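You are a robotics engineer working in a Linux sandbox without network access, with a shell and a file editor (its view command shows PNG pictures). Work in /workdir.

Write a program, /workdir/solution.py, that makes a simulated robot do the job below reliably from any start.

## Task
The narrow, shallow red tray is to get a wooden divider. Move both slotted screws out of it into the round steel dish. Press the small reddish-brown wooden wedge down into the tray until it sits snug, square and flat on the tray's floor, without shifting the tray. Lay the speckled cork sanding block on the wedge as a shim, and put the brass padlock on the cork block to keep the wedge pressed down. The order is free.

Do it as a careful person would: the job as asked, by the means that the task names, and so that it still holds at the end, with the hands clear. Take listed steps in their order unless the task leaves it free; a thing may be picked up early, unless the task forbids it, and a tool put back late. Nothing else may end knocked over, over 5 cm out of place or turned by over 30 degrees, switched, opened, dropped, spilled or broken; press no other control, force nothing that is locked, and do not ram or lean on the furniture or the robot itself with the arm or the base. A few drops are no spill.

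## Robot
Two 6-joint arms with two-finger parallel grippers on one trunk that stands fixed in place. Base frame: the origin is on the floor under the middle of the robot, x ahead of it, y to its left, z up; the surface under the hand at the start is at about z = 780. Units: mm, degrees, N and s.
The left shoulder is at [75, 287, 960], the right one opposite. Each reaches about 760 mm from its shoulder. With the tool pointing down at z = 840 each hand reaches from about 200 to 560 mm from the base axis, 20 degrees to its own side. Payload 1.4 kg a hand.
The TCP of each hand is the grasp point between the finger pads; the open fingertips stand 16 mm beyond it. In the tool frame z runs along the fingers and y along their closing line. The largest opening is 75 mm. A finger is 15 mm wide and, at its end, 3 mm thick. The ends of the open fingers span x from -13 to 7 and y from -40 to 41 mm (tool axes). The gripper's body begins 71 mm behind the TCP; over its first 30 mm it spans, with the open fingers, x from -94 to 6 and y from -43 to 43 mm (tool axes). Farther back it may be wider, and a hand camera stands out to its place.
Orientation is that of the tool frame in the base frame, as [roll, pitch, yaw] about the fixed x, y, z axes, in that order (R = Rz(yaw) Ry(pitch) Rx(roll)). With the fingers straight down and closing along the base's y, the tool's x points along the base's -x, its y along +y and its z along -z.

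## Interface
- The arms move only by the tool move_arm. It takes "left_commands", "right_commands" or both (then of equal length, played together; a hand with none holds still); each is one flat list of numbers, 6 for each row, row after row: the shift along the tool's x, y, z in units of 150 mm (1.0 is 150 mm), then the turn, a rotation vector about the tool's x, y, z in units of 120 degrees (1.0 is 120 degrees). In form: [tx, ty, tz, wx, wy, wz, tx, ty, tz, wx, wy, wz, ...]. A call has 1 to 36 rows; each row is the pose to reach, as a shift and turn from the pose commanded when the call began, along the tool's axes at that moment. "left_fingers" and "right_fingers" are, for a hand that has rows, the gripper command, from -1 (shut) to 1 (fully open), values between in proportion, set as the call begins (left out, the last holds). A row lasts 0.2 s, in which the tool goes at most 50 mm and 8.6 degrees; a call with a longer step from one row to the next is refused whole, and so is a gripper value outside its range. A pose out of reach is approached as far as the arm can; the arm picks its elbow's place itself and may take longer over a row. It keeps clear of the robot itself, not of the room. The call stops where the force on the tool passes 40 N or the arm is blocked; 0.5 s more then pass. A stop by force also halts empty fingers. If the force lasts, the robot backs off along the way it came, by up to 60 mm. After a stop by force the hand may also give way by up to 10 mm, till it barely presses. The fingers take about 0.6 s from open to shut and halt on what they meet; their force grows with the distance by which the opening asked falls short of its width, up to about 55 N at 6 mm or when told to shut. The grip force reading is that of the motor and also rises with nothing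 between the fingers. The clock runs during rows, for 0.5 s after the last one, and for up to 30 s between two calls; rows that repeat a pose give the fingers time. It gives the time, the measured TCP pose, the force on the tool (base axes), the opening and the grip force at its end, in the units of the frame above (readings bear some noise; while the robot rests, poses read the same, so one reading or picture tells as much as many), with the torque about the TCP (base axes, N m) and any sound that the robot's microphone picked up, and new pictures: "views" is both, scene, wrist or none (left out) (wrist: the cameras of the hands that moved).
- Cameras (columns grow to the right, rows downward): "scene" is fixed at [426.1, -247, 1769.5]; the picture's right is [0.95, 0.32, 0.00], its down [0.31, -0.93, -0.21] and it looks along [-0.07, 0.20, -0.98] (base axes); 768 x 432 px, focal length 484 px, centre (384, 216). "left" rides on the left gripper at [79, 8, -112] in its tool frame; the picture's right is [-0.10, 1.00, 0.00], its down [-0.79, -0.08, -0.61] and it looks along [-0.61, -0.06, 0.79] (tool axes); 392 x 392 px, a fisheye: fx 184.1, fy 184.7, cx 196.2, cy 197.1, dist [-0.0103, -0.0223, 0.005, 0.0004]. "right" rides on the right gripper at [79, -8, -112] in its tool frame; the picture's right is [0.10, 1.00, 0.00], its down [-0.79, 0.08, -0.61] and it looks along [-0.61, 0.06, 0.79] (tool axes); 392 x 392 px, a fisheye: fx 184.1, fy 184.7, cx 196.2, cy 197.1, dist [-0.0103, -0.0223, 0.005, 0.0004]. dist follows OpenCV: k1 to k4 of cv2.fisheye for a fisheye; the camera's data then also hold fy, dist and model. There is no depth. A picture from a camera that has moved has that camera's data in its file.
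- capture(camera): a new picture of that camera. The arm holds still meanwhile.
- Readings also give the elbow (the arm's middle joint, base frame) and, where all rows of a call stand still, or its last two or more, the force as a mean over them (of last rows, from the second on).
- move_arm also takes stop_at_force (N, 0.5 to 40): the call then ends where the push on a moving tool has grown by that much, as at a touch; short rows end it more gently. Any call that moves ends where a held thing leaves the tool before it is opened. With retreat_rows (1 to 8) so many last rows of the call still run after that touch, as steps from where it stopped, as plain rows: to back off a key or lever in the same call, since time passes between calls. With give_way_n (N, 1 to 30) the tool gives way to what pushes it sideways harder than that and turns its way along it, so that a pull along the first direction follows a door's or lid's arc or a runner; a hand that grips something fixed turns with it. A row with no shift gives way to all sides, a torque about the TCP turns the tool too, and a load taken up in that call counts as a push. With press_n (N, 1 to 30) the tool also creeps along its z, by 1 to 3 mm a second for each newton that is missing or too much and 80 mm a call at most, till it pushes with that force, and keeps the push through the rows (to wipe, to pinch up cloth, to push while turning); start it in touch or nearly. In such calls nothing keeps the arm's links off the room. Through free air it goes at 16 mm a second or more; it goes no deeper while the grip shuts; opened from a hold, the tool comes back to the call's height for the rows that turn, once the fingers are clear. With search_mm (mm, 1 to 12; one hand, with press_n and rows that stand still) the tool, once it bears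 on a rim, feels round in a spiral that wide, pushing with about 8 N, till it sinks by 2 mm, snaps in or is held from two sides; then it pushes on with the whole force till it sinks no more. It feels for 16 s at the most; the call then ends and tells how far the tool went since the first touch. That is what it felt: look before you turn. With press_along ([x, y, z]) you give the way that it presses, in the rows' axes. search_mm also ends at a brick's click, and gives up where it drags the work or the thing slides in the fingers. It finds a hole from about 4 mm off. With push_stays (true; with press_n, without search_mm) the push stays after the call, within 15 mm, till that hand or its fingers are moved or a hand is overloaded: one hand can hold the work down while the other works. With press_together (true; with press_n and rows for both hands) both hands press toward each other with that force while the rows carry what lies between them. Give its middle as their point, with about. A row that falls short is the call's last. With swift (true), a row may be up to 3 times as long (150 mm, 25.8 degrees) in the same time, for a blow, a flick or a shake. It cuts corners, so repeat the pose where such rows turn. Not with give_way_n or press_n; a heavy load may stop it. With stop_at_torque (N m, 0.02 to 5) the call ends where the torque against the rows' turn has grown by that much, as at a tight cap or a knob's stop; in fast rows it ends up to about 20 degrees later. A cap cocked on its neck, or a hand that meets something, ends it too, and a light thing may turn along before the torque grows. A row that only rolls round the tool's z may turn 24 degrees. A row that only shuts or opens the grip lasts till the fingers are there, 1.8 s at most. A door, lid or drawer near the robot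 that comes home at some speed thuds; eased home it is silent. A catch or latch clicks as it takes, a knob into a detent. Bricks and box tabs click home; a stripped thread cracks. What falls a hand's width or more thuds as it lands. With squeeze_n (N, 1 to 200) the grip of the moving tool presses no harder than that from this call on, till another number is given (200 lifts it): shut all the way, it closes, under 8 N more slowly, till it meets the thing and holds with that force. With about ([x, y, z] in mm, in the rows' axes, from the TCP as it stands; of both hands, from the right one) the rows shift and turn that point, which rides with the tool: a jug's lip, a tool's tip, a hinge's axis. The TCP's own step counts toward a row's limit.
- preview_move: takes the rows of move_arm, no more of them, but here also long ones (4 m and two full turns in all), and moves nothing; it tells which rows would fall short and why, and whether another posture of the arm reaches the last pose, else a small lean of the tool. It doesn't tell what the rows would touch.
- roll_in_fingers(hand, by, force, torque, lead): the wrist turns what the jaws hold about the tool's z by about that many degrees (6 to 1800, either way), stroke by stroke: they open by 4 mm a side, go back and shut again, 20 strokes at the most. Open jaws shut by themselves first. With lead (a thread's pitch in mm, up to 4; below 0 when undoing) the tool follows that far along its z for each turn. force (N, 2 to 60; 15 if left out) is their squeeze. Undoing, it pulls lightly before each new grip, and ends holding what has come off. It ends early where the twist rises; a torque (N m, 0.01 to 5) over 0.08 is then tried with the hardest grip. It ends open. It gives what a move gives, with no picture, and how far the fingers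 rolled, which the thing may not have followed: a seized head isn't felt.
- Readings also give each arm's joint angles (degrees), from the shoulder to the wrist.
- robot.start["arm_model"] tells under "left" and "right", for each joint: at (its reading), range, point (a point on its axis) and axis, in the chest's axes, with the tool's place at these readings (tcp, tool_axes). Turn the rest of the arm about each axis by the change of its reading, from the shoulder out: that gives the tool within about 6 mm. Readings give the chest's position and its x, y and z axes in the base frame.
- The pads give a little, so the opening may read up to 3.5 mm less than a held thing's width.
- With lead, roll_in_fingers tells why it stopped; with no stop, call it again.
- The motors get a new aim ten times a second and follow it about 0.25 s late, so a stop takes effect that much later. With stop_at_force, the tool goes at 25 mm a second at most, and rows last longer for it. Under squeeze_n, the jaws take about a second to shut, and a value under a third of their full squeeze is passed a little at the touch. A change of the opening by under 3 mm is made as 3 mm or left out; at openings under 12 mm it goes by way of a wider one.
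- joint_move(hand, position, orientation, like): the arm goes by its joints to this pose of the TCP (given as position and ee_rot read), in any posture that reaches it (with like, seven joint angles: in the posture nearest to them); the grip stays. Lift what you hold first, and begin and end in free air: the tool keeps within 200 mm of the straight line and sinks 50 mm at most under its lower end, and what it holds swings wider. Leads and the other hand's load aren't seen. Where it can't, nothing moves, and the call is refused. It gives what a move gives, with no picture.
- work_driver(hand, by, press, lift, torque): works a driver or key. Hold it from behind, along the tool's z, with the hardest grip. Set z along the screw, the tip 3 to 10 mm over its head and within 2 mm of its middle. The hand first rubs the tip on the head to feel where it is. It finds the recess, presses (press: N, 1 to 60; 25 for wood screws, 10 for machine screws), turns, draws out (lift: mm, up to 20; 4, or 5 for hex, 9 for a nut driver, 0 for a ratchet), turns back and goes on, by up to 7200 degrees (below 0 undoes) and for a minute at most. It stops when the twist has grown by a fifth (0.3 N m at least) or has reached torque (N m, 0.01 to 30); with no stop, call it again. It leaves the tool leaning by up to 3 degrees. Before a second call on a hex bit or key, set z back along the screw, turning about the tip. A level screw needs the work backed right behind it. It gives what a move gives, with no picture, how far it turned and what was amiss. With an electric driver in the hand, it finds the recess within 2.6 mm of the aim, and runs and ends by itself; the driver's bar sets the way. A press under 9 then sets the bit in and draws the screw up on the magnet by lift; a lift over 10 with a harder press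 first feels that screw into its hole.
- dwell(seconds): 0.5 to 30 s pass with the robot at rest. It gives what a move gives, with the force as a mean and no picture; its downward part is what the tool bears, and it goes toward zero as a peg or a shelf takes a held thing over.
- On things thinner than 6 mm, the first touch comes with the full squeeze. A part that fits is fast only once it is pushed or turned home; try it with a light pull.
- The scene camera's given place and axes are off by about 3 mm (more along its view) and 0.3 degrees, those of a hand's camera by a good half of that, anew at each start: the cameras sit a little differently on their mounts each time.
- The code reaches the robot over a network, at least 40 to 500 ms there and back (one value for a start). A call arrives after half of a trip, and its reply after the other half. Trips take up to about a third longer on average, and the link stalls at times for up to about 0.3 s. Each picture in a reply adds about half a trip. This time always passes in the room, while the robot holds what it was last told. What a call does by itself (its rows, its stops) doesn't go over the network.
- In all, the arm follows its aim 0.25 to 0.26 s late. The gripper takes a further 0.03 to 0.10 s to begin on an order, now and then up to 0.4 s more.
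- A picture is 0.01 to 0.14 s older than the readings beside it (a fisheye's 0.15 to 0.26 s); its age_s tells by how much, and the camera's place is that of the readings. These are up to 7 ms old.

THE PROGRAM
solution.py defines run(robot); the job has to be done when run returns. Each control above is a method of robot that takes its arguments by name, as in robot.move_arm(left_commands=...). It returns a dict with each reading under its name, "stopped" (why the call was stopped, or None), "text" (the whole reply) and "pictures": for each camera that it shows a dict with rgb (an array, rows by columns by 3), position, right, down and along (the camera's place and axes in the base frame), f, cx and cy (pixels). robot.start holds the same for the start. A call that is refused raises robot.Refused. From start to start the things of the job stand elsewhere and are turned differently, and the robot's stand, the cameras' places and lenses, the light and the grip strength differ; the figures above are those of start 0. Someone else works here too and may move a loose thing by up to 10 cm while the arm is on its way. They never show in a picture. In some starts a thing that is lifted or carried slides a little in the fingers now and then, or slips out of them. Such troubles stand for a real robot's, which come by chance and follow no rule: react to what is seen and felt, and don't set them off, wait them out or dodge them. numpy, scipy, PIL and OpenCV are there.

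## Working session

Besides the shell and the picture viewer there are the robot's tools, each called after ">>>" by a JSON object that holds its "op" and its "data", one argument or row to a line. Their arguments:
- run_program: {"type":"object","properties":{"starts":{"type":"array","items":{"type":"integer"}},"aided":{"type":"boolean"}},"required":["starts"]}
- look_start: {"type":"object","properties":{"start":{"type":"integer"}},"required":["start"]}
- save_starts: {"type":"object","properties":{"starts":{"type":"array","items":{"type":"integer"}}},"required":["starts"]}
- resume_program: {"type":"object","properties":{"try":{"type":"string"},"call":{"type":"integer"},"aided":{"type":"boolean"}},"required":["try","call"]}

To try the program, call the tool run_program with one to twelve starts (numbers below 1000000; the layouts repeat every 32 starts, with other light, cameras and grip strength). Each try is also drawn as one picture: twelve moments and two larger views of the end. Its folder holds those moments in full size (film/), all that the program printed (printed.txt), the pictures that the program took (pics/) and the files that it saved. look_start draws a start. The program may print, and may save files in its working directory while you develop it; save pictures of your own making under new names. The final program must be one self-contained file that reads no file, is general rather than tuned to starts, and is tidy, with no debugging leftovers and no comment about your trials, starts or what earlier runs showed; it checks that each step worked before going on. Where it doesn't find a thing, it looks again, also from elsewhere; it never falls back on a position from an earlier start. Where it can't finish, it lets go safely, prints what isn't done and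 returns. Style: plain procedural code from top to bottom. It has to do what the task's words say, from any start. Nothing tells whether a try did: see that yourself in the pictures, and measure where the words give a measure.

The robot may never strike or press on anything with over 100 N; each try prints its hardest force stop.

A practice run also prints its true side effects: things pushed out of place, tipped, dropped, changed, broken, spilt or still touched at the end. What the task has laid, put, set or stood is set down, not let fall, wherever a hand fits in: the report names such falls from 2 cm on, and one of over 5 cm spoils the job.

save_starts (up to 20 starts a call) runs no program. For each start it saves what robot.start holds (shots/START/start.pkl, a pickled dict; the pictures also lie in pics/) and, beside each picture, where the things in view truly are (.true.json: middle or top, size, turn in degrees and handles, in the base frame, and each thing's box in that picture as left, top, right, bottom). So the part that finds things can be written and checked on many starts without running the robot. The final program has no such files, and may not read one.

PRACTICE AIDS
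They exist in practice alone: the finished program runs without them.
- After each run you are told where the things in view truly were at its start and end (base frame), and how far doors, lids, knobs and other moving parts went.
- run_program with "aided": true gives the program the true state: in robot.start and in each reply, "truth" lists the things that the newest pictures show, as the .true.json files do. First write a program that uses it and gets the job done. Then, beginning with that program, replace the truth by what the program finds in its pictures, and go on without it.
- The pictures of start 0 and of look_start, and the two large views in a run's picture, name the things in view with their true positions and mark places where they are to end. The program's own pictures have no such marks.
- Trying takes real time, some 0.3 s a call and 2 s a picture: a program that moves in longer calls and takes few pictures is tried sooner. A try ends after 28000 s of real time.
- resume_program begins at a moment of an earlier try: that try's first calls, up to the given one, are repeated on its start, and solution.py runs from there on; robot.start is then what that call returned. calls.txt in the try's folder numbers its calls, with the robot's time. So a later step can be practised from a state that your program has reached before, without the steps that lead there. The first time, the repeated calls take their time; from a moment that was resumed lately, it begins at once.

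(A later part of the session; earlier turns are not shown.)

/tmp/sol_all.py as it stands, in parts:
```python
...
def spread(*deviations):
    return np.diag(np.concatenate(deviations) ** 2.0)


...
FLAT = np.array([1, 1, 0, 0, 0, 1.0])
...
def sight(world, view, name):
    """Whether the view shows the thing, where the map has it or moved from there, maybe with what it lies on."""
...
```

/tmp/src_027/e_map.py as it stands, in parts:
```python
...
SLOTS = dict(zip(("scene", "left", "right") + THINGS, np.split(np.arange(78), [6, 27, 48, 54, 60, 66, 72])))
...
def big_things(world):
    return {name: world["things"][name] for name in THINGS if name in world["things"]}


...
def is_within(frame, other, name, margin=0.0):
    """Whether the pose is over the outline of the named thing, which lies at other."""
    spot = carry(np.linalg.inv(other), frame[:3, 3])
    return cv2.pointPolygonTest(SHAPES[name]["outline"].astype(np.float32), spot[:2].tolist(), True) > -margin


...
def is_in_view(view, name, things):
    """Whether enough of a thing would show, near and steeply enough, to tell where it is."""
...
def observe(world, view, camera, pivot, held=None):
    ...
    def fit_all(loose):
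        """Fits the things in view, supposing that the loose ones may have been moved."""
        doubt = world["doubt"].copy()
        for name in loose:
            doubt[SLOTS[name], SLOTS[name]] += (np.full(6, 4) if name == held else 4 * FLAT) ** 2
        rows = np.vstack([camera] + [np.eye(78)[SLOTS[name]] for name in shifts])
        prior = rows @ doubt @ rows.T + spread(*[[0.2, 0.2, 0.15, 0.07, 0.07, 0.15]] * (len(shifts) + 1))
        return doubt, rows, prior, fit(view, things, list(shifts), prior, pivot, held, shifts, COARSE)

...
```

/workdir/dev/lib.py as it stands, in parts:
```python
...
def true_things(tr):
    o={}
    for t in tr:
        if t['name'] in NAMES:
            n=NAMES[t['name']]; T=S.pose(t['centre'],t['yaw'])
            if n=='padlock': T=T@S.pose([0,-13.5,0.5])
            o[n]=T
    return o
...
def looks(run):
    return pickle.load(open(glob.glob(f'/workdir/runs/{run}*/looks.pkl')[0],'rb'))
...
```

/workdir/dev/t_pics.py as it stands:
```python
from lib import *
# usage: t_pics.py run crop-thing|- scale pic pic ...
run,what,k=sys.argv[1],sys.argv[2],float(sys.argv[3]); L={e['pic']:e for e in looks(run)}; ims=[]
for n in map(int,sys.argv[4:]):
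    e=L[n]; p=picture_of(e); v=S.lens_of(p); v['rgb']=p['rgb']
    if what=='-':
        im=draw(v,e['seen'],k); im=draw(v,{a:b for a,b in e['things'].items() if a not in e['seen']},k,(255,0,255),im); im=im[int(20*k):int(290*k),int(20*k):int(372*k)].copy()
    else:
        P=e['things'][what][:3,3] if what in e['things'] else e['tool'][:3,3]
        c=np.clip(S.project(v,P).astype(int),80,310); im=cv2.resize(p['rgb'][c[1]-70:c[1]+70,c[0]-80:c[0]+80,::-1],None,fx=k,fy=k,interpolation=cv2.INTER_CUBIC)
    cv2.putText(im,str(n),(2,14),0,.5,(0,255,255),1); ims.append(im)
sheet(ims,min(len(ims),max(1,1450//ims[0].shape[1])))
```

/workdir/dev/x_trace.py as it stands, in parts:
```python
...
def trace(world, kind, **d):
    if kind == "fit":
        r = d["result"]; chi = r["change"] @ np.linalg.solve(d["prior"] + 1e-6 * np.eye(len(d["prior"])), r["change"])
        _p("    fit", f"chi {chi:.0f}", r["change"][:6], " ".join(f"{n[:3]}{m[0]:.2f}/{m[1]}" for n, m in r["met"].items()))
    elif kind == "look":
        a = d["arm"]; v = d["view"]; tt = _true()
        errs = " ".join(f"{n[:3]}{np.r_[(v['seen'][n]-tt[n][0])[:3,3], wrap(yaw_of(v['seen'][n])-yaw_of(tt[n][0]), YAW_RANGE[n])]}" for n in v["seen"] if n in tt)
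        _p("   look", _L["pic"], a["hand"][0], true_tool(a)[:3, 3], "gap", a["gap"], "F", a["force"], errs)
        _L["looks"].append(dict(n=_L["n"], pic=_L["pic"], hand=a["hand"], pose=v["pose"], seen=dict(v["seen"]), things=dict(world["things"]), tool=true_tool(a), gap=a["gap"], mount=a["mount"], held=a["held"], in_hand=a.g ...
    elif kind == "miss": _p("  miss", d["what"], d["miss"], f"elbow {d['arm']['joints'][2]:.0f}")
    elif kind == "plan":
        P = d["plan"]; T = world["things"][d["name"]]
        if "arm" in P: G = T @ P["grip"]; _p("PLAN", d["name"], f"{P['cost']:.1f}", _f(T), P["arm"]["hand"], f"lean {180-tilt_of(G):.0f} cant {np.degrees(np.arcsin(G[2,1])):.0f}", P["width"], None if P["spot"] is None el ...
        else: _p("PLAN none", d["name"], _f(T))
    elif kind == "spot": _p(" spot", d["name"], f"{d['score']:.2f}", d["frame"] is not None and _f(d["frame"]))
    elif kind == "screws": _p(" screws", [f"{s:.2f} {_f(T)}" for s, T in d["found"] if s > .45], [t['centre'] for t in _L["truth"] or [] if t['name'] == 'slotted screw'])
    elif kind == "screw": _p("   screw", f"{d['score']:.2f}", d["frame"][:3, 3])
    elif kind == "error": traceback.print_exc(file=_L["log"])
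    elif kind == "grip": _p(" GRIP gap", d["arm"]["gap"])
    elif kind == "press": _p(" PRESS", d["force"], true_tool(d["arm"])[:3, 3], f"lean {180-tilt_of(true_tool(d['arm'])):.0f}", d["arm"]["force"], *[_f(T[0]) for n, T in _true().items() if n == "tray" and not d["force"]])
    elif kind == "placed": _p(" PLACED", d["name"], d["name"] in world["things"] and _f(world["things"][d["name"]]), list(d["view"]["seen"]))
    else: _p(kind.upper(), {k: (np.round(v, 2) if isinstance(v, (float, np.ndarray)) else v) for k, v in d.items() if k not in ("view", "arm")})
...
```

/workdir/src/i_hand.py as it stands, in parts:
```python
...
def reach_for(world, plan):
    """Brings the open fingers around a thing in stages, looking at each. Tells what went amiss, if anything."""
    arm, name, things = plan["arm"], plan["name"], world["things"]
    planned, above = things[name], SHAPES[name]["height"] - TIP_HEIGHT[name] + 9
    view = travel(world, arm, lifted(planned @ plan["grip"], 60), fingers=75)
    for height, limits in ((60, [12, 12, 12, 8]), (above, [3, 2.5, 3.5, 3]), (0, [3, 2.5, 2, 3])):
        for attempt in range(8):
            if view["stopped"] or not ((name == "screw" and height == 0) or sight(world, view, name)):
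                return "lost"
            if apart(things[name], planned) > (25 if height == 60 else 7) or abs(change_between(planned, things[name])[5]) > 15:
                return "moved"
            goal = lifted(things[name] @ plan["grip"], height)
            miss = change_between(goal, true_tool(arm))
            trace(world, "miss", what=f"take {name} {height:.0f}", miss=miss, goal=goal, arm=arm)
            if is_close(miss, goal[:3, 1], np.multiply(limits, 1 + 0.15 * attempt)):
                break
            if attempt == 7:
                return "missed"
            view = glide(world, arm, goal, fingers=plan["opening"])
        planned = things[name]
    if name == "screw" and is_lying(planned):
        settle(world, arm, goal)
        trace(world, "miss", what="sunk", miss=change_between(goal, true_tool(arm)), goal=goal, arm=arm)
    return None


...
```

```bash
cd /workdir/dev; W=190 ./lg 029_start48 'PLAN|GRIP|spot|OUT|CHECK|TURNS|STOP' 62 122 | head -40; echo; W=190 ./lg 029_start50 'PLAN|GRIP|spot|OUT|TURNS|STOP|look' 77 92
```

```text
65 OUTCOME {name: cork, outcome: placed}
65 CHECK {name: wedge, miss: ([-1. , 0.7, -0.7, -0.3, -0.2, 1.3])}
65 CHECK {name: cork, miss: ([1.8, 2. , 0.1, 0. , -0.1, -1.5])}
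65 CHECK {name: padlock, miss: ([-50.1, 219. , -52. , 0. , 0. , -5.6])}
65 PLAN padlock 1.3 [457.1 290.6 787.5] yaw 46.4 left lean 18 cant 0 40 None
69 TURNS {scores: ([0.9, 0.4, 0.7, 0.4], dtype=float32)}
69 TURNS {scores: ([0.9, 0.4, 0.7, 0.4], dtype=float32)}
70 TURNS {scores: ([0.9, 0.4, 0.6, 0.4], dtype=float32)}
70 TURNS {scores: ([0.9, 0.4, 0.6, 0.4], dtype=float32)}
71 TURNS {scores: ([0.9, 0.4, 0.6, 0.4], dtype=float32)}
72 GRIP gap 39.5
81 TURNS {scores: ([0.9, 0.4, 0.7, 0.4], dtype=float32)}
81 OUTCOME {name: padlock, outcome: placed}
81 CHECK {name: wedge, miss: ([-1.4, -3.8, -0.7, -0.3, -0.2, 1.2])}
81 CHECK {name: cork, miss: ([0.7, 10.2, -0.1, 0.2, -0.1, -1.2])}
81 PLAN padlock 6.8 [507. 75.2 839.7] yaw 82.7 tilt 0.4 left lean 18 cant -0 40 [430. 0. 787.5] yaw 60.0
82 TURNS {scores: ([0.9, 0.4, 0.7, 0.4], dtype=float32)}
82 TURNS {scores: ([0.9, 0.4, 0.7, 0.4], dtype=float32)}
83 TURNS {scores: ([0.9, 0.4, 0.7, 0.4], dtype=float32)}
83 TURNS {scores: ([0.9, 0.4, 0.7, 0.4], dtype=float32)}
84 TURNS {scores: ([0.9, 0.4, 0.7, 0.4], dtype=float32)}
85 TURNS {scores: ([0.9, 0.4, 0.7, 0.4], dtype=float32)}
86 GRIP gap 39.2
94 TURNS {scores: ([0.9, 0.4, 0.7, 0.4], dtype=float32)}
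94 OUTCOME {name: padlock, outcome: placed}
94 CHECK {name: wedge, miss: ([-1.6, -3.5, -0.7, -0.3, -0.2, 1.4])}
94 CHECK {name: cork, miss: ([0.8, 10.1, -0.3, 0.1, -0.1, -0.9])}
94 PLAN cork 2.4 [502.8 86.2 816.7] yaw 81.0 tilt 0.1 left lean 18 cant 0 62 None
99 GRIP gap 61.5
108 OUTCOME {name: cork, outcome: placed}
108 CHECK {name: wedge, miss: ([0.1, 0.5, -0.7, -0.3, -0.2, 2.2])}
108 CHECK {name: cork, miss: ([-0.9, -0.8, -0.1, 0.2, 0. , -0.1])}
108 CHECK {name: padlock, miss: ([-80.5, -76.3, -51.1, -1.1, -1.1, -6.7])}
108 PLAN padlock 1.4 [428.8 0.8 788.4] yaw 60.2 tilt 1.5 left lean 19 cant -0 40 None
109 TURNS {scores: ([0.9, 0.4, 0.7, 0.4], dtype=float32)}
109 TURNS {scores: ([0.9, 0.4, 0.7, 0.4], dtype=float32)}
110 TURNS {scores: ([0.9, 0.4, 0.7, 0.4], dtype=float32)}
110 TURNS {scores: ([0.9, 0.4, 0.7, 0.4], dtype=float32)}
111 TURNS {scores: ([0.9, 0.4, 0.7, 0.4], dtype=float32)}
112 GRIP gap 39.5

77 look 64 r [259.2 -440.3 989.7] gap 72.5 F [-1.4 1.8 -1.7] 
78 look 65 l [408.3 136.8 863.9] gap 74.9 F [-2.2 3.2 0.6] tra[-2.1 0.2 0. -0.2] dis[-11.6 -3. -0. 0.3] cor[-2.6 -0. -0.7 0.1] pad[-7. -1.9 0. -0.3]
78 TURNS {scores: ([0.9, 0.4, 0.7, 0.4], dtype=float32)}
78 TURNS {scores: ([0.9, 0.4, 0.7, 0.4], dtype=float32)}
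79 look 66 l [410.4 137.5 821.6] gap 57.2 F [-0.9 -0.1 1.9] tra[-2.1 0.1 0. -0.3] dis[-11.7 -2.9 -0. 0.3] pad[-7.1 -1.8 0. -0.1]
79 TURNS {scores: ([0.8, 0.4, 0.6, 0.4], dtype=float32)}
79 TURNS {scores: ([0.8, 0.4, 0.6, 0.4], dtype=float32)}
80 look 67 l [410.6 137.8 801.8] gap 57.2 F [-1.4 0.7 2.] 
80 spot padlock 0.55 False
81 look 68 l [408.6 138.4 868.9] gap 57.2 F [0.2 0.6 -2.3] tra[-2.1 -0.1 -0. -0.2] dis[-11.4 -2.4 0. 0.3] cor[-2.6 -0. -0.7 0.2] pad[-6.9 -1.7 0. -0.]
81 OUTCOME {name: padlock, outcome: lost}
82 look 69 l [408.9 136.4 915.] gap 74.9 F [1.3 -1. -1.6] tra[-2.2 -0.3 0. -0.1] dis[-10. -0.8 0. -0.] cor[-2.7 -0. -0.7 0.3]
82 spot padlock 0.97 [418.3 144.9 787.5] yaw 137.8
82 look 69 l [408.9 136. 914.8] gap 74.9 F [1.3 -1. -1.6] tra[-2.2 -0.5 0. 0.1] dis[-9.5 -0.3 0. 0.5] cor[-2.7 0.1 -0.7 0.3] pad[-6. -2.4 0. 1.2]
82 PLAN padlock 9.4 [418.2 144.5 787.5] yaw 138.2 left lean 43 cant -0 40 None
83 look 70 l [412.7 135.9 863.5] gap 74.9 F [2.1 -1.6 -0.4] tra[-2.1 -0.4 0. -0.] dis[-9.5 -0.6 -0.1 0.3] cor[-2.8 0.1 -0.7 0.4] pad[-6.1 -2. 0. 0.7]
83 TURNS {scores: ([0.9, 0.5, 0.7, 0.5], dtype=float32)}
83 TURNS {scores: ([0.9, 0.5, 0.7, 0.5], dtype=float32)}
84 look 71 l [413. 136.2 821.9] gap 56.9 F [-0.7 -0.5 1.6] tra[-2.1 -0.4 -0. -0.] dis[-12.8 -2.2 -0. 0.5] pad[-6.2 -1.8 0. 0.7]
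84 TURNS {scores: ([0.8, 0.4, 0.6, 0.4], dtype=float32)}
84 TURNS {scores: ([0.8, 0.4, 0.6, 0.4], dtype=float32)}
85 look 72 l [410.3 139.2 800.7] gap 56.9 F [-1.9 1.3 2.2] 
85 spot padlock 0.55 False
86 look 73 l [409.1 140. 869.5] gap 56.9 F [0. -0.3 -2.6] tra[-2.1 -0.5 -0. 0.] dis[-11.7 -2.2 0. -0.3] cor[-2.8 0.2 -0.6 0.4] pad[-6.2 -1.7 0. 0.8]
86 OUTCOME {name: padlock, outcome: lost}
87 look 74 l [408.6 137.9 915.1] gap 74.9 F [-1.3 -0.1 -2.4] tra[-2.1 -0.7 0. 0.2] dis[-10.1 -0.9 0. -0.2] cor[-2.9 0.2 -0.6 0.5]
87 spot padlock 0.98 [418.1 143.7 787.5] yaw 136.9
87 look 74 l [408.6 137.9 915.] gap 74.9 F [-1.3 -0.1 -2.4] tra[-2.1 -0.8 0. 0.3] dis[-9.6 -0.6 0. 0.1] cor[-3. 0.2 -0.6 0.5] pad[-6.1 -3.3 0. 0.4]
87 PLAN padlock 11.1 [418.1 143.6 787.5] yaw 137.4 left lean 0 cant -0 40 [430. 70. 787.5] yaw 90.0
88 look 75 l [417.8 141.7 863.3] gap 74.9 F [-0.7 -0.1 1.] tra[-2.2 -0.8 -0. 0.5] dis[-9.2 -0.8 -0. -0.1] cor[-2.9 0.3 -0.6 0.6] pad[-6.3 -3.1 -0. 0.]
88 TURNS {scores: ([0.9, 0.4, 0.7, 0.4], dtype=float32)}
88 TURNS {scores: ([0.9, 0.4, 0.7, 0.4], dtype=float32)}
89 look 76 l [416.7 142.5 822.1] gap 57.5 F [-0.3 0.6 1.7] tra[-2.1 -0.9 -0. 0.5] cor[-3. 0.3 -0.6 0.6] pad[-6.3 -3. 0. 0.2]
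89 TURNS {scores: ([0.7, 0.3, 0.6, 0.3], dtype=float32)}
89 TURNS {scores: ([0.7, 0.3, 0.6, 0.3], dtype=float32)}
90 look 77 l [417.1 142.3 801.8] gap 57.5 F [0.1 -0.2 1.9] tra[-2.1 -0.9 0. 0.5] cor[-3. 0.4 -0.5 0.6] pad[-7.5 -2.2 0. 1.7]
90 TURNS {scores: ([0.5, 0.2, 0.4, 0.2], dtype=float32)}
91 GRIP gap 39.5
92 look 78 l [415.2 143.1 818.3] gap 39.5 F [1.8 -1.1 -3.4] tra[-2.1 -0.9 -0. 0.6] cor[-3. 0.4 -0.5 0.7] pad[-7.5 -1.8 0.8 -0.]
```

```bash
cd /workdir/dev; W=200 ./lg 029_start48 'look|miss|fit' 60 82 | cut -c1-190 | tail -52; python t_pics.py 029_start50 - 1.2 66 67 72; cp /tmp/m.png /tmp/m1.png
```

```text
69 miss take padlock 60 [0.1 3.5 -0.4 -0.6 0.1 -1.2] elbow 87
69 miss take padlock 20 [0.1 3.5 40.1 -0.6 0.1 -1.2] elbow 87
70 fit chi 1 [0. 0.2 0.1 -0.2 0. -0.] tra1.00/15 dis1.00/12 pad0.93/24
70 look 58 l [453.3 293.3 823.5] gap 57.0 F [-0.2 0.4 2.4] tra[3.3 -5. -0. 0.1] dis[0.8 -0.9 -0. 0.] pad[3.7 -0.4 0. -2.]
70 miss take padlock 20 [0.3 0.7 1.1 -0.5 0.1 -0.4] elbow 92
70 miss take padlock 0 [0.3 0.7 20.6 -0.5 0.1 -0.4] elbow 92
71 fit chi 1 [-0.2 0.1 0.1 -0. -0.1 0.] tra1.00/10 dis0.82/12 pad0.77/24
71 fit chi 1 [-0.2 0.1 0.1 -0. -0.1 0.] tra1.00/10 dis0.82/12 pad0.77/24
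71 fit chi 1 [-0.2 0.1 0.1 -0. -0.1 0.] tra1.00/10 dis0.82/12 pad0.77/24
71 look 59 l [452.2 292.1 803.2] gap 57.0 F [-1.5 0.9 2.2] tra[3.3 -5.1 0. 0.1] dis[0.6 -0.5 -0. -0.2] pad[3.8 -0.5 0. -1.7]
71 miss take padlock 0 [-0.8 -0.4 0.4 -0.1 0. 0.1] elbow 94
73 fit chi 0 [-0. 0. -0. 0. 0.1 -0.1] tra1.00/15 dis1.00/9 pad0.69/14
73 fit chi 0 [-0. 0. -0. 0. 0.1 -0.1] tra1.00/15 dis1.00/9 pad0.69/14
73 look 60 l [448.1 292.4 817.1] gap 39.5 F [0.3 0.3 -3.8] tra[3.3 -5.1 0. 0.1] dis[0.5 -0.3 -0. -0.3] pad[3.5 0.2 -0. -1.1]
74 fit chi 9 [-0.5 -1.1 1.5 0.2 -0. 0.7] tra0.74/19 dis1.00/24 cor0.39/25 pad0.87/14
74 fit chi 11 [-0.6 -1.3 1.2 0.3 -0.1 0.7] tra0.78/18 dis1.00/24 cor0.81/25 pad0.88/14
74 fit chi 8 [-0.3 0.9 0.1 0.3 -0.1 0.4] tra1.00/18 dis1.00/24 cor0.82/25 pad0.87/14
74 look 61 l [501.8 78.4 875.7] gap 39.5 F [-7.3 4.7 -2.4] tra[3.7 -1.2 0. 0.] dis[1.3 -1.8 -0. 0.4] cor[1.2 -1.1 0. -0.2] pad[2.2 -0.6 -0.5 -0.5]
74 miss put padlock 25 [-2.1 2.5 -3.5 0.7 -0.3 0.4] elbow 44
74 miss put padlock 12 [-2.1 2.5 9.5 0.7 -0.3 0.4] elbow 44
75 fit chi 2 [0.3 0.5 -0.2 0.1 -0.1 0.1] tra1.00/18 dis1.00/24 cor0.83/25 pad0.87/14
75 fit chi 2 [0.3 0.5 -0.2 0.1 -0.1 0.1] tra1.00/18 dis1.00/24 cor0.83/25 pad0.87/14
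75 look 62 l [500.7 76.8 861.8] gap 39.5 F [-2.4 1. -0.2] tra[3.6 -1. 0. 0.] dis[1.4 -2. -0. 0.3] cor[1.2 -0.9 0. -0.2] pad[1.5 0.1 -0.6 -0.2]
75 miss put padlock 12 [-3.8 1. -4.6 0.4 -0.2 -0.3] elbow 45
76 fit chi 1 [0.1 0.3 -0. 0.1 0. 0.] tra1.00/18 dis1.00/24 cor0.84/25 pad0.84/14
76 fit chi 1 [0.1 0.3 -0. 0.1 0. 0.] tra1.00/18 dis1.00/24 cor0.84/25 pad0.84/14
76 fit chi 1 [0.1 0.3 -0. 0.1 0. 0.] tra1.00/18 dis1.00/24 cor0.84/25 pad0.84/14
76 look 63 l [501.9 76.6 861.9] gap 39.5 F [-8.9 4.5 -2.1] tra[3.6 -0.9 0. -0.] dis[1.4 -2.1 -0. 0.1] cor[1.2 -0.8 -0. -0.2] pad[1.4 -0.1 -0.5 0.1]
76 miss put padlock 12 [-2.9 0.8 -4.6 0.3 -0.2 0.] elbow 42
77 fit chi 0 [0. -0. -0.2 0. 0. 0.1] tra1.00/18 dis1.00/24 cor0.84/25 pad0.87/14
77 fit chi 0 [0. -0. -0.2 0. 0. 0.1] tra1.00/18 dis1.00/24 cor0.84/25 pad0.87/14
77 look 64 l [503.8 76.3 862.7] gap 39.5 F [-6.4 3. -2.] tra[3.6 -0.8 0. 0.] dis[1.4 -2.1 -0. 0.] cor[1.2 -0.7 -0.1 -0.2] pad[2.1 -0.4 -0.9 0.2]
77 miss put padlock 12 [-1.1 0.6 -3.9 0.5 0. 0.1] elbow 39
78 fit chi 1 [0.1 0.1 0. 0.1 -0.1 -0.] tra1.00/18 dis1.00/24 cor0.84/25 pad0.86/14
78 fit chi 1 [0.1 0.1 0. 0.1 -0.1 -0.] tra1.00/18 dis1.00/24 cor0.84/25 pad0.86/14
78 look 65 l [504.2 75.9 855.3] gap 39.5 F [-2.1 0.6 0.9] tra[3.5 -0.8 0. -0.] dis[1.4 -2.2 -0. -0.2] cor[1.4 0.2 -0.1 -0.2] pad[1.7 0.2 -1.3 -0.1]
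78 miss put padlock down [-0.6 0.2 0.7 0.1 -0.2 -0.1] elbow 40
80 fit chi 1 [0.5 -0. -0.4 -0.1 0.1 0.1] tra1.00/18 dis1.00/24 cor0.80/24 pad0.80/24
80 fit chi 1 [0.5 -0. -0.4 -0.1 0.1 0.1] tra1.00/18 dis1.00/24 cor0.80/24 pad0.80/24
80 fit chi 1 [0.5 -0. -0.4 -0.1 0.1 0.1] tra1.00/18 dis1.00/24 cor0.80/24 pad0.80/24
80 look 66 l [504.3 76.2 879.4] gap 50.5 F [-0.1 0.1 -2.] tra[4.1 -0.8 0. 0.1] dis[1.9 -2.1 0. -0.4] cor[2.7 0.2 -0.1 -0.2] pad[3.9 -0.2 0.2 -0.4]
81 fit chi 1 [0.6 0.2 -0. 0. 0. 0.1] tra1.00/19 dis1.00/24 cor0.81/27 pad0.82/24
81 fit chi 1 [0.6 0.2 -0. 0. 0. 0.1] tra1.00/19 dis1.00/24 cor0.81/27 pad0.82/24
81 fit chi 1 [0.6 0.2 -0. 0. 0. 0.1] tra1.00/19 dis1.00/24 cor0.81/27 pad0.82/24
81 look 67 l [505. 75.9 905.2] gap 74.5 F [-4.8 2.6 -1.2] tra[4.3 -0.8 0. 0.1] dis[2. -2.1 0. 0.5] cor[2.8 0.2 -0.2 -0.1] pad[3.6 -0.2 0.2 -0.3]
81 CHECK {name: wedge, miss: ([-1.4, -3.8, -0.7, -0.3, -0.2, 1.2])}
81 CHECK {name: cork, miss: ([0.7, 10.2, -0.1, 0.2, -0.1, -1.2])}
82 fit chi 2 [-0.3 -0.4 -0.3 -0.2 0.2 -0.1] tra1.00/18 dis1.00/24 cor0.84/27 pad0.92/24
82 fit chi 2 [-0.3 -0.4 -0.3 -0.2 0.2 -0.1] tra1.00/18 dis1.00/24 cor0.84/27 pad0.92/24
82 look 68 l [501.5 75.7 916.5] gap 74.5 F [7.7 -3.8 1.6] tra[4.4 -0.8 0. 0.1] dis[2. -2.1 0. 0.4] cor[2.8 0.2 -0.2 -0.1] pad[3.6 -0.2 0.2 -0.3]
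82 miss take padlock 60 [0.2 -0.3 1.6 0. 0.4 -0.2] elbow 40
82 miss take padlock 20 [0.2 -0.3 42.1 0. 0.4 -0.2] elbow 40
```

View /tmp/m1.png

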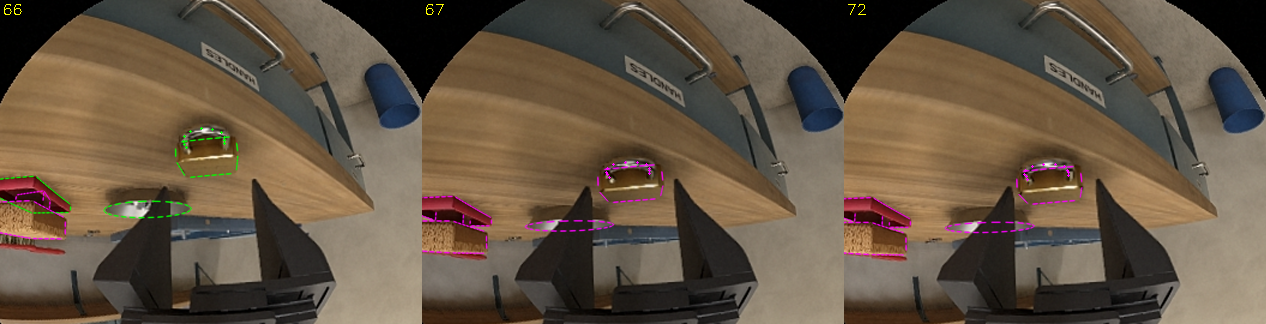

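```bash
cd /workdir/dev; W=200 ./lg 029_start48 'look|fit|PLAN' 50 69 | uniq | cut -c1-180 | tail -46; python - <<'E'
from lib import *
for e in looks('029_start48'):
    tt=true_things(e['truth'] or [])
    if e['n'] in (50,56,60,65,81,94,108): print(e['n'],{n:(tt[n][:2,3],e['things'][n][:2,3].round(1)) for n in ('tray','wedge','cork') if n in tt and n in e['things']})
E
```

```text
50 fit chi 7 [3.4 -10.7 -8. -2.9 1.4 -0.1] tra0.91/43 cor0.68/32 wed0.96/34
50 look 41 r [638.2 -137.4 856.3] gap 75.0 F [-8.7 -2.1 -0.4] tra[4.1 -4.9 0. 0.2] cor[3.9 -6.7 -0. -0.2] wed[3.7 -4.1 -0.8 -0.6]
51 fit chi 3 [0. -0.3 -1.1 -0.1 0.1 0.1] tra0.93/41 cor0.64/32 wed0.88/31
51 look 42 r [633.3 -126.4 833.4] gap 75.0 F [9.5 1.4 -0.8] tra[4.1 -4.8 0. 0.2] cor[4. -7.1 0. -0.4] wed[3.6 -4.1 -0.8 -0.5]
52 fit chi 0 [0.2 0.1 0.3 -0.1 0. 0.] cor0.50/24
52 look 43 r [633.2 -126. 806.2] gap 75.0 F [-1. -0.2 2.1] cor[3.9 -7.1 -0. -0.3]
54 fit chi 3 [0. 0. 0. 0. 0. 0.] cor0.76/19
54 look 44 r [630.2 -126.5 817.9] gap 61.5 F [0. -0.1 -3.3] cor[3.1 -7.2 -0.2 -1.6]
55 fit chi 4 [0.4 -2.2 -0.7 -0.2 -0.2 0.4] tra1.00/37 dis0.92/24 cor0.88/19 wed0.94/35
55 look 45 r [421.5 79.5 850.2] gap 61.5 F [-0.8 -0.6 -2.3] tra[3.8 -4.6 0. 0.] dis[2.7 -5.5 -0. 0.1] cor[1.8 -4.6 -1. -1.5] wed[3.7 -4. -0.6 -0.6]
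56 fit chi 3 [0.3 1.1 0.3 0.2 -0.2 0.1] tra0.97/32 dis0.76/9 cor0.77/19 wed0.99/10
56 fit chi 3 [0.4 1.1 0.3 0.1 -0.1 -0.1] tra0.97/32 dis0.97/10 cor0.77/19 wed0.99/10
56 fit chi 4 [0.4 1.1 0.2 0.1 -0.1 -0.1] tra0.97/31 dis0.84/8 cor0.99/18 wed0.99/10
56 look 46 r [502. 71.5 849.9] gap 61.5 F [-7.1 -3.6 -0.2] tra[3.6 -4.8 -0. 0.1] dis[3.9 -7.6 -0. 0.3] cor[2.1 -8. -2.1 0.9] wed[3.7 -4. -0.7 -0.6]
57 fit chi 3 [-0.4 0.2 -1. 0. 0.1 0.] tra1.00/31 cor0.93/19
57 look 47 r [500.5 73.4 835.8] gap 61.5 F [8.7 5. -1.6] tra[3.7 -4.8 0.1 0.] cor[2.8 -8.1 -1.3 1.1]
58 fit chi 0 [0. 0.1 -0.2 -0. 0. -0.] tra1.00/32 cor0.83/19
58 look 48 r [502.7 76.7 838.7] gap 61.5 F [4.6 3.1 -1.8] tra[3.7 -4.8 0. 0.] cor[2.1 -7.6 -1.3 1.3]
59 fit chi 7 [0.3 0.4 0.9 -0.1 -0.1 0.] tra1.00/32 cor0.76/19
59 fit chi 8 [0.3 0.4 0.9 -0.1 -0.1 0.] tra1.00/32 cor0.95/19
59 look 49 r [501.9 76.2 827.8] gap 61.5 F [0.7 0.7 1.4] tra[3.6 -5. -0.1 0.] cor[3.1 -8.9 -0.6 -0.2]
60 fit chi 1 [-0.1 0.1 0.4 -0. -0. -0.] tra1.00/32
60 look 50 r [503. 76.9 827.6] gap 61.5 F [-2.5 -1.6 1.] tra[3.6 -5. -0.1 0.]
61 fit chi 0 [-0. 0.1 0.1 -0. -0. 0.] tra1.00/32
61 look 51 r [503. 77. 827.6] gap 61.5 F [-0.5 -0.3 1.9] tra[3.6 -5. -0. 0.]
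62 fit chi 1 [0.1 0. 0.2 -0. -0.1 -0.] tra0.97/32
62 look 52 r [502.9 77.1 827.5] gap 61.5 F [-3.6 -2.6 2.2] tra[3.6 -5. -0. 0.1]
64 fit chi 10 [-0.4 -0.9 -1.3 -0.1 0. -0.] tra1.00/33 dis0.87/9 cor0.80/30
64 look 53 r [501.3 75.5 845.6] gap 72.5 F [-0.4 0.6 -3.] tra[3.5 -5.3 0.1 0.1] dis[3.3 -9. -0. 0.5] cor[2.4 -9.3 0.2 -0.4]
65 fit chi 3 [0.1 -0.1 -0.6 0.2 0.1 -0.1] tra1.00/36 dis0.85/15 cor0.79/32 pad0.99/19
65 look 54 r [501.4 75.5 868.9] gap 72.5 F [-0. 0.3 -2.5] tra[3.4 -5.4 0.1 0.] dis[2.8 -9.6 -0. -0.5] cor[2.5 -9. 0.1 -0.5] pad[3.8 1.3 -0. -3.6]
65 PLAN padlock 1.3 [457.1 290.6 787.5] yaw 46.4 left lean 18 cant 0 40 None
66 fit chi 3 [0.2 -0.4 -0.5 0. 0. -0.] tra0.96/28 dis0.94/20 cor0.89/32 pad1.00/24
66 look 55 r [501.1 75.5 899.1] gap 72.5 F [0.2 0.1 -2.7] tra[3.3 -5.1 0.1 0.] dis[3.2 -8.9 0. 0.5] cor[2.5 -9.1 0.1 -0.5] pad[3.8 1. -0. -3.3]
68 look 56 r [259.9 -439.9 990.9] gap 72.5 F [-1.5 1.9 -2.1] 
69 fit chi 5 [-0.1 1.8 0.7 -0.3 -0.7 -0.4] tra0.98/19 dis0.50/14 pad0.77/24
69 fit chi 7 [0.3 2. 0.5 -0.4 -0. -0.3] tra0.98/19 dis1.00/14 pad0.90/24
69 look 57 l [453.1 296.2 862.5] gap 74.8 F [-4.2 0. 0.] tra[3.3 -5. -0. 0.1] dis[1.3 -1.9 -0. 0.4] pad[3.7 -0.4 0. -2.4]
50 {'tray': (array([500.,  80.]), array([504.2,  75.1])), 'wedge': (array([499.,  80.]), array([502.7,  75.9])), 'cork': (array([ 633., -116.]), array([ 636.9, -122.7]))}
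56 {'tray': (array([500.,  80.]), array([503.7,  75.3])), 'wedge': (array([499.,  80.]), array([502.7,  76. ]))}
60 {'tray': (array([500.,  80.]), array([503.6,  75. ])), 'wedge': (array([500.,  81.]), array([502.6,  75.9]))}
65 {'tray': (array([500.,  80.]), array([503.4,  74.6])), 'wedge': (array([500.,  81.]), array([502.4,  75.3])), 'cork': (array([501.,  87.]), array([503.5,  77.9]))}
81 {'tray': (array([500.,  80.]), array([504.3,  79.2])), 'wedge': (array([501.,  81.]), array([502.8,  75.4])), 'cork': (array([500.,  86.]), array([502.8,  86.2]))}
94 {'tray': (array([500.,  80.]), array([504.4,  79. ])), 'wedge': (array([501.,  81.]), array([502.8,  75.5])), 'cork': (array([500.,  87.]), array([502.8,  86.2]))}
108 {'tray': (array([500.,  80.]), array([503.5,  78.8])), 'wedge': (array([501.,  81.]), array([503.7,  79.3])), 'cork': (array([499.,  80.]), array([502. ,  79.1]))}
```

```bash
cd /workdir; python - <<'E'
def sub(f,a,b):
    s=open(f).read(); assert s.count(a)==1,(f,a,s.count(a)); open(f,'w').write(s.replace(a,b))
sub('src/e_map.py','''        """Fits the things in view, supposing that the loose ones may have been moved."""
        doubt = world["doubt"].copy()
        for name in loose:
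            doubt[SLOTS[name], SLOTS[name]] += (np.full(6, 4) if name == held else 4 * FLAT) ** 2
''','''        """Fits the things in view, supposing that the loose ones may have been moved, the tray with its wedge."""
        doubt = world["doubt"].copy()
        for name in loose:
            rows = np.eye(78)[SLOTS[name]]
            if name == "tray" and "wedge" in things and held != "wedge" and is_within(things["wedge"], things[name], name):
                rows += np.eye(78)[SLOTS["wedge"]]
            doubt += rows.T @ spread(np.full(6, 4) if name == held else 4 * FLAT) @ rows
''')
sub('src/i_hand.py','''            if view["stopped"] or not ((name == "screw" and height == 0) or sight(world, view, name)):
''','''            blind = height == 0 and (name == "screw" or not is_in_view(view, name, big_things(world)))
            if view["stopped"] or not (blind or sight(world, view, name)):
''')
E
sed -i 's/^    elif kind == "screw": /    elif kind == "turns": pass\n    elif kind == "screw": /' dev/x_trace.py; dev/build.sh dev/x_trace.py
```

```text
1831 solution.py
```

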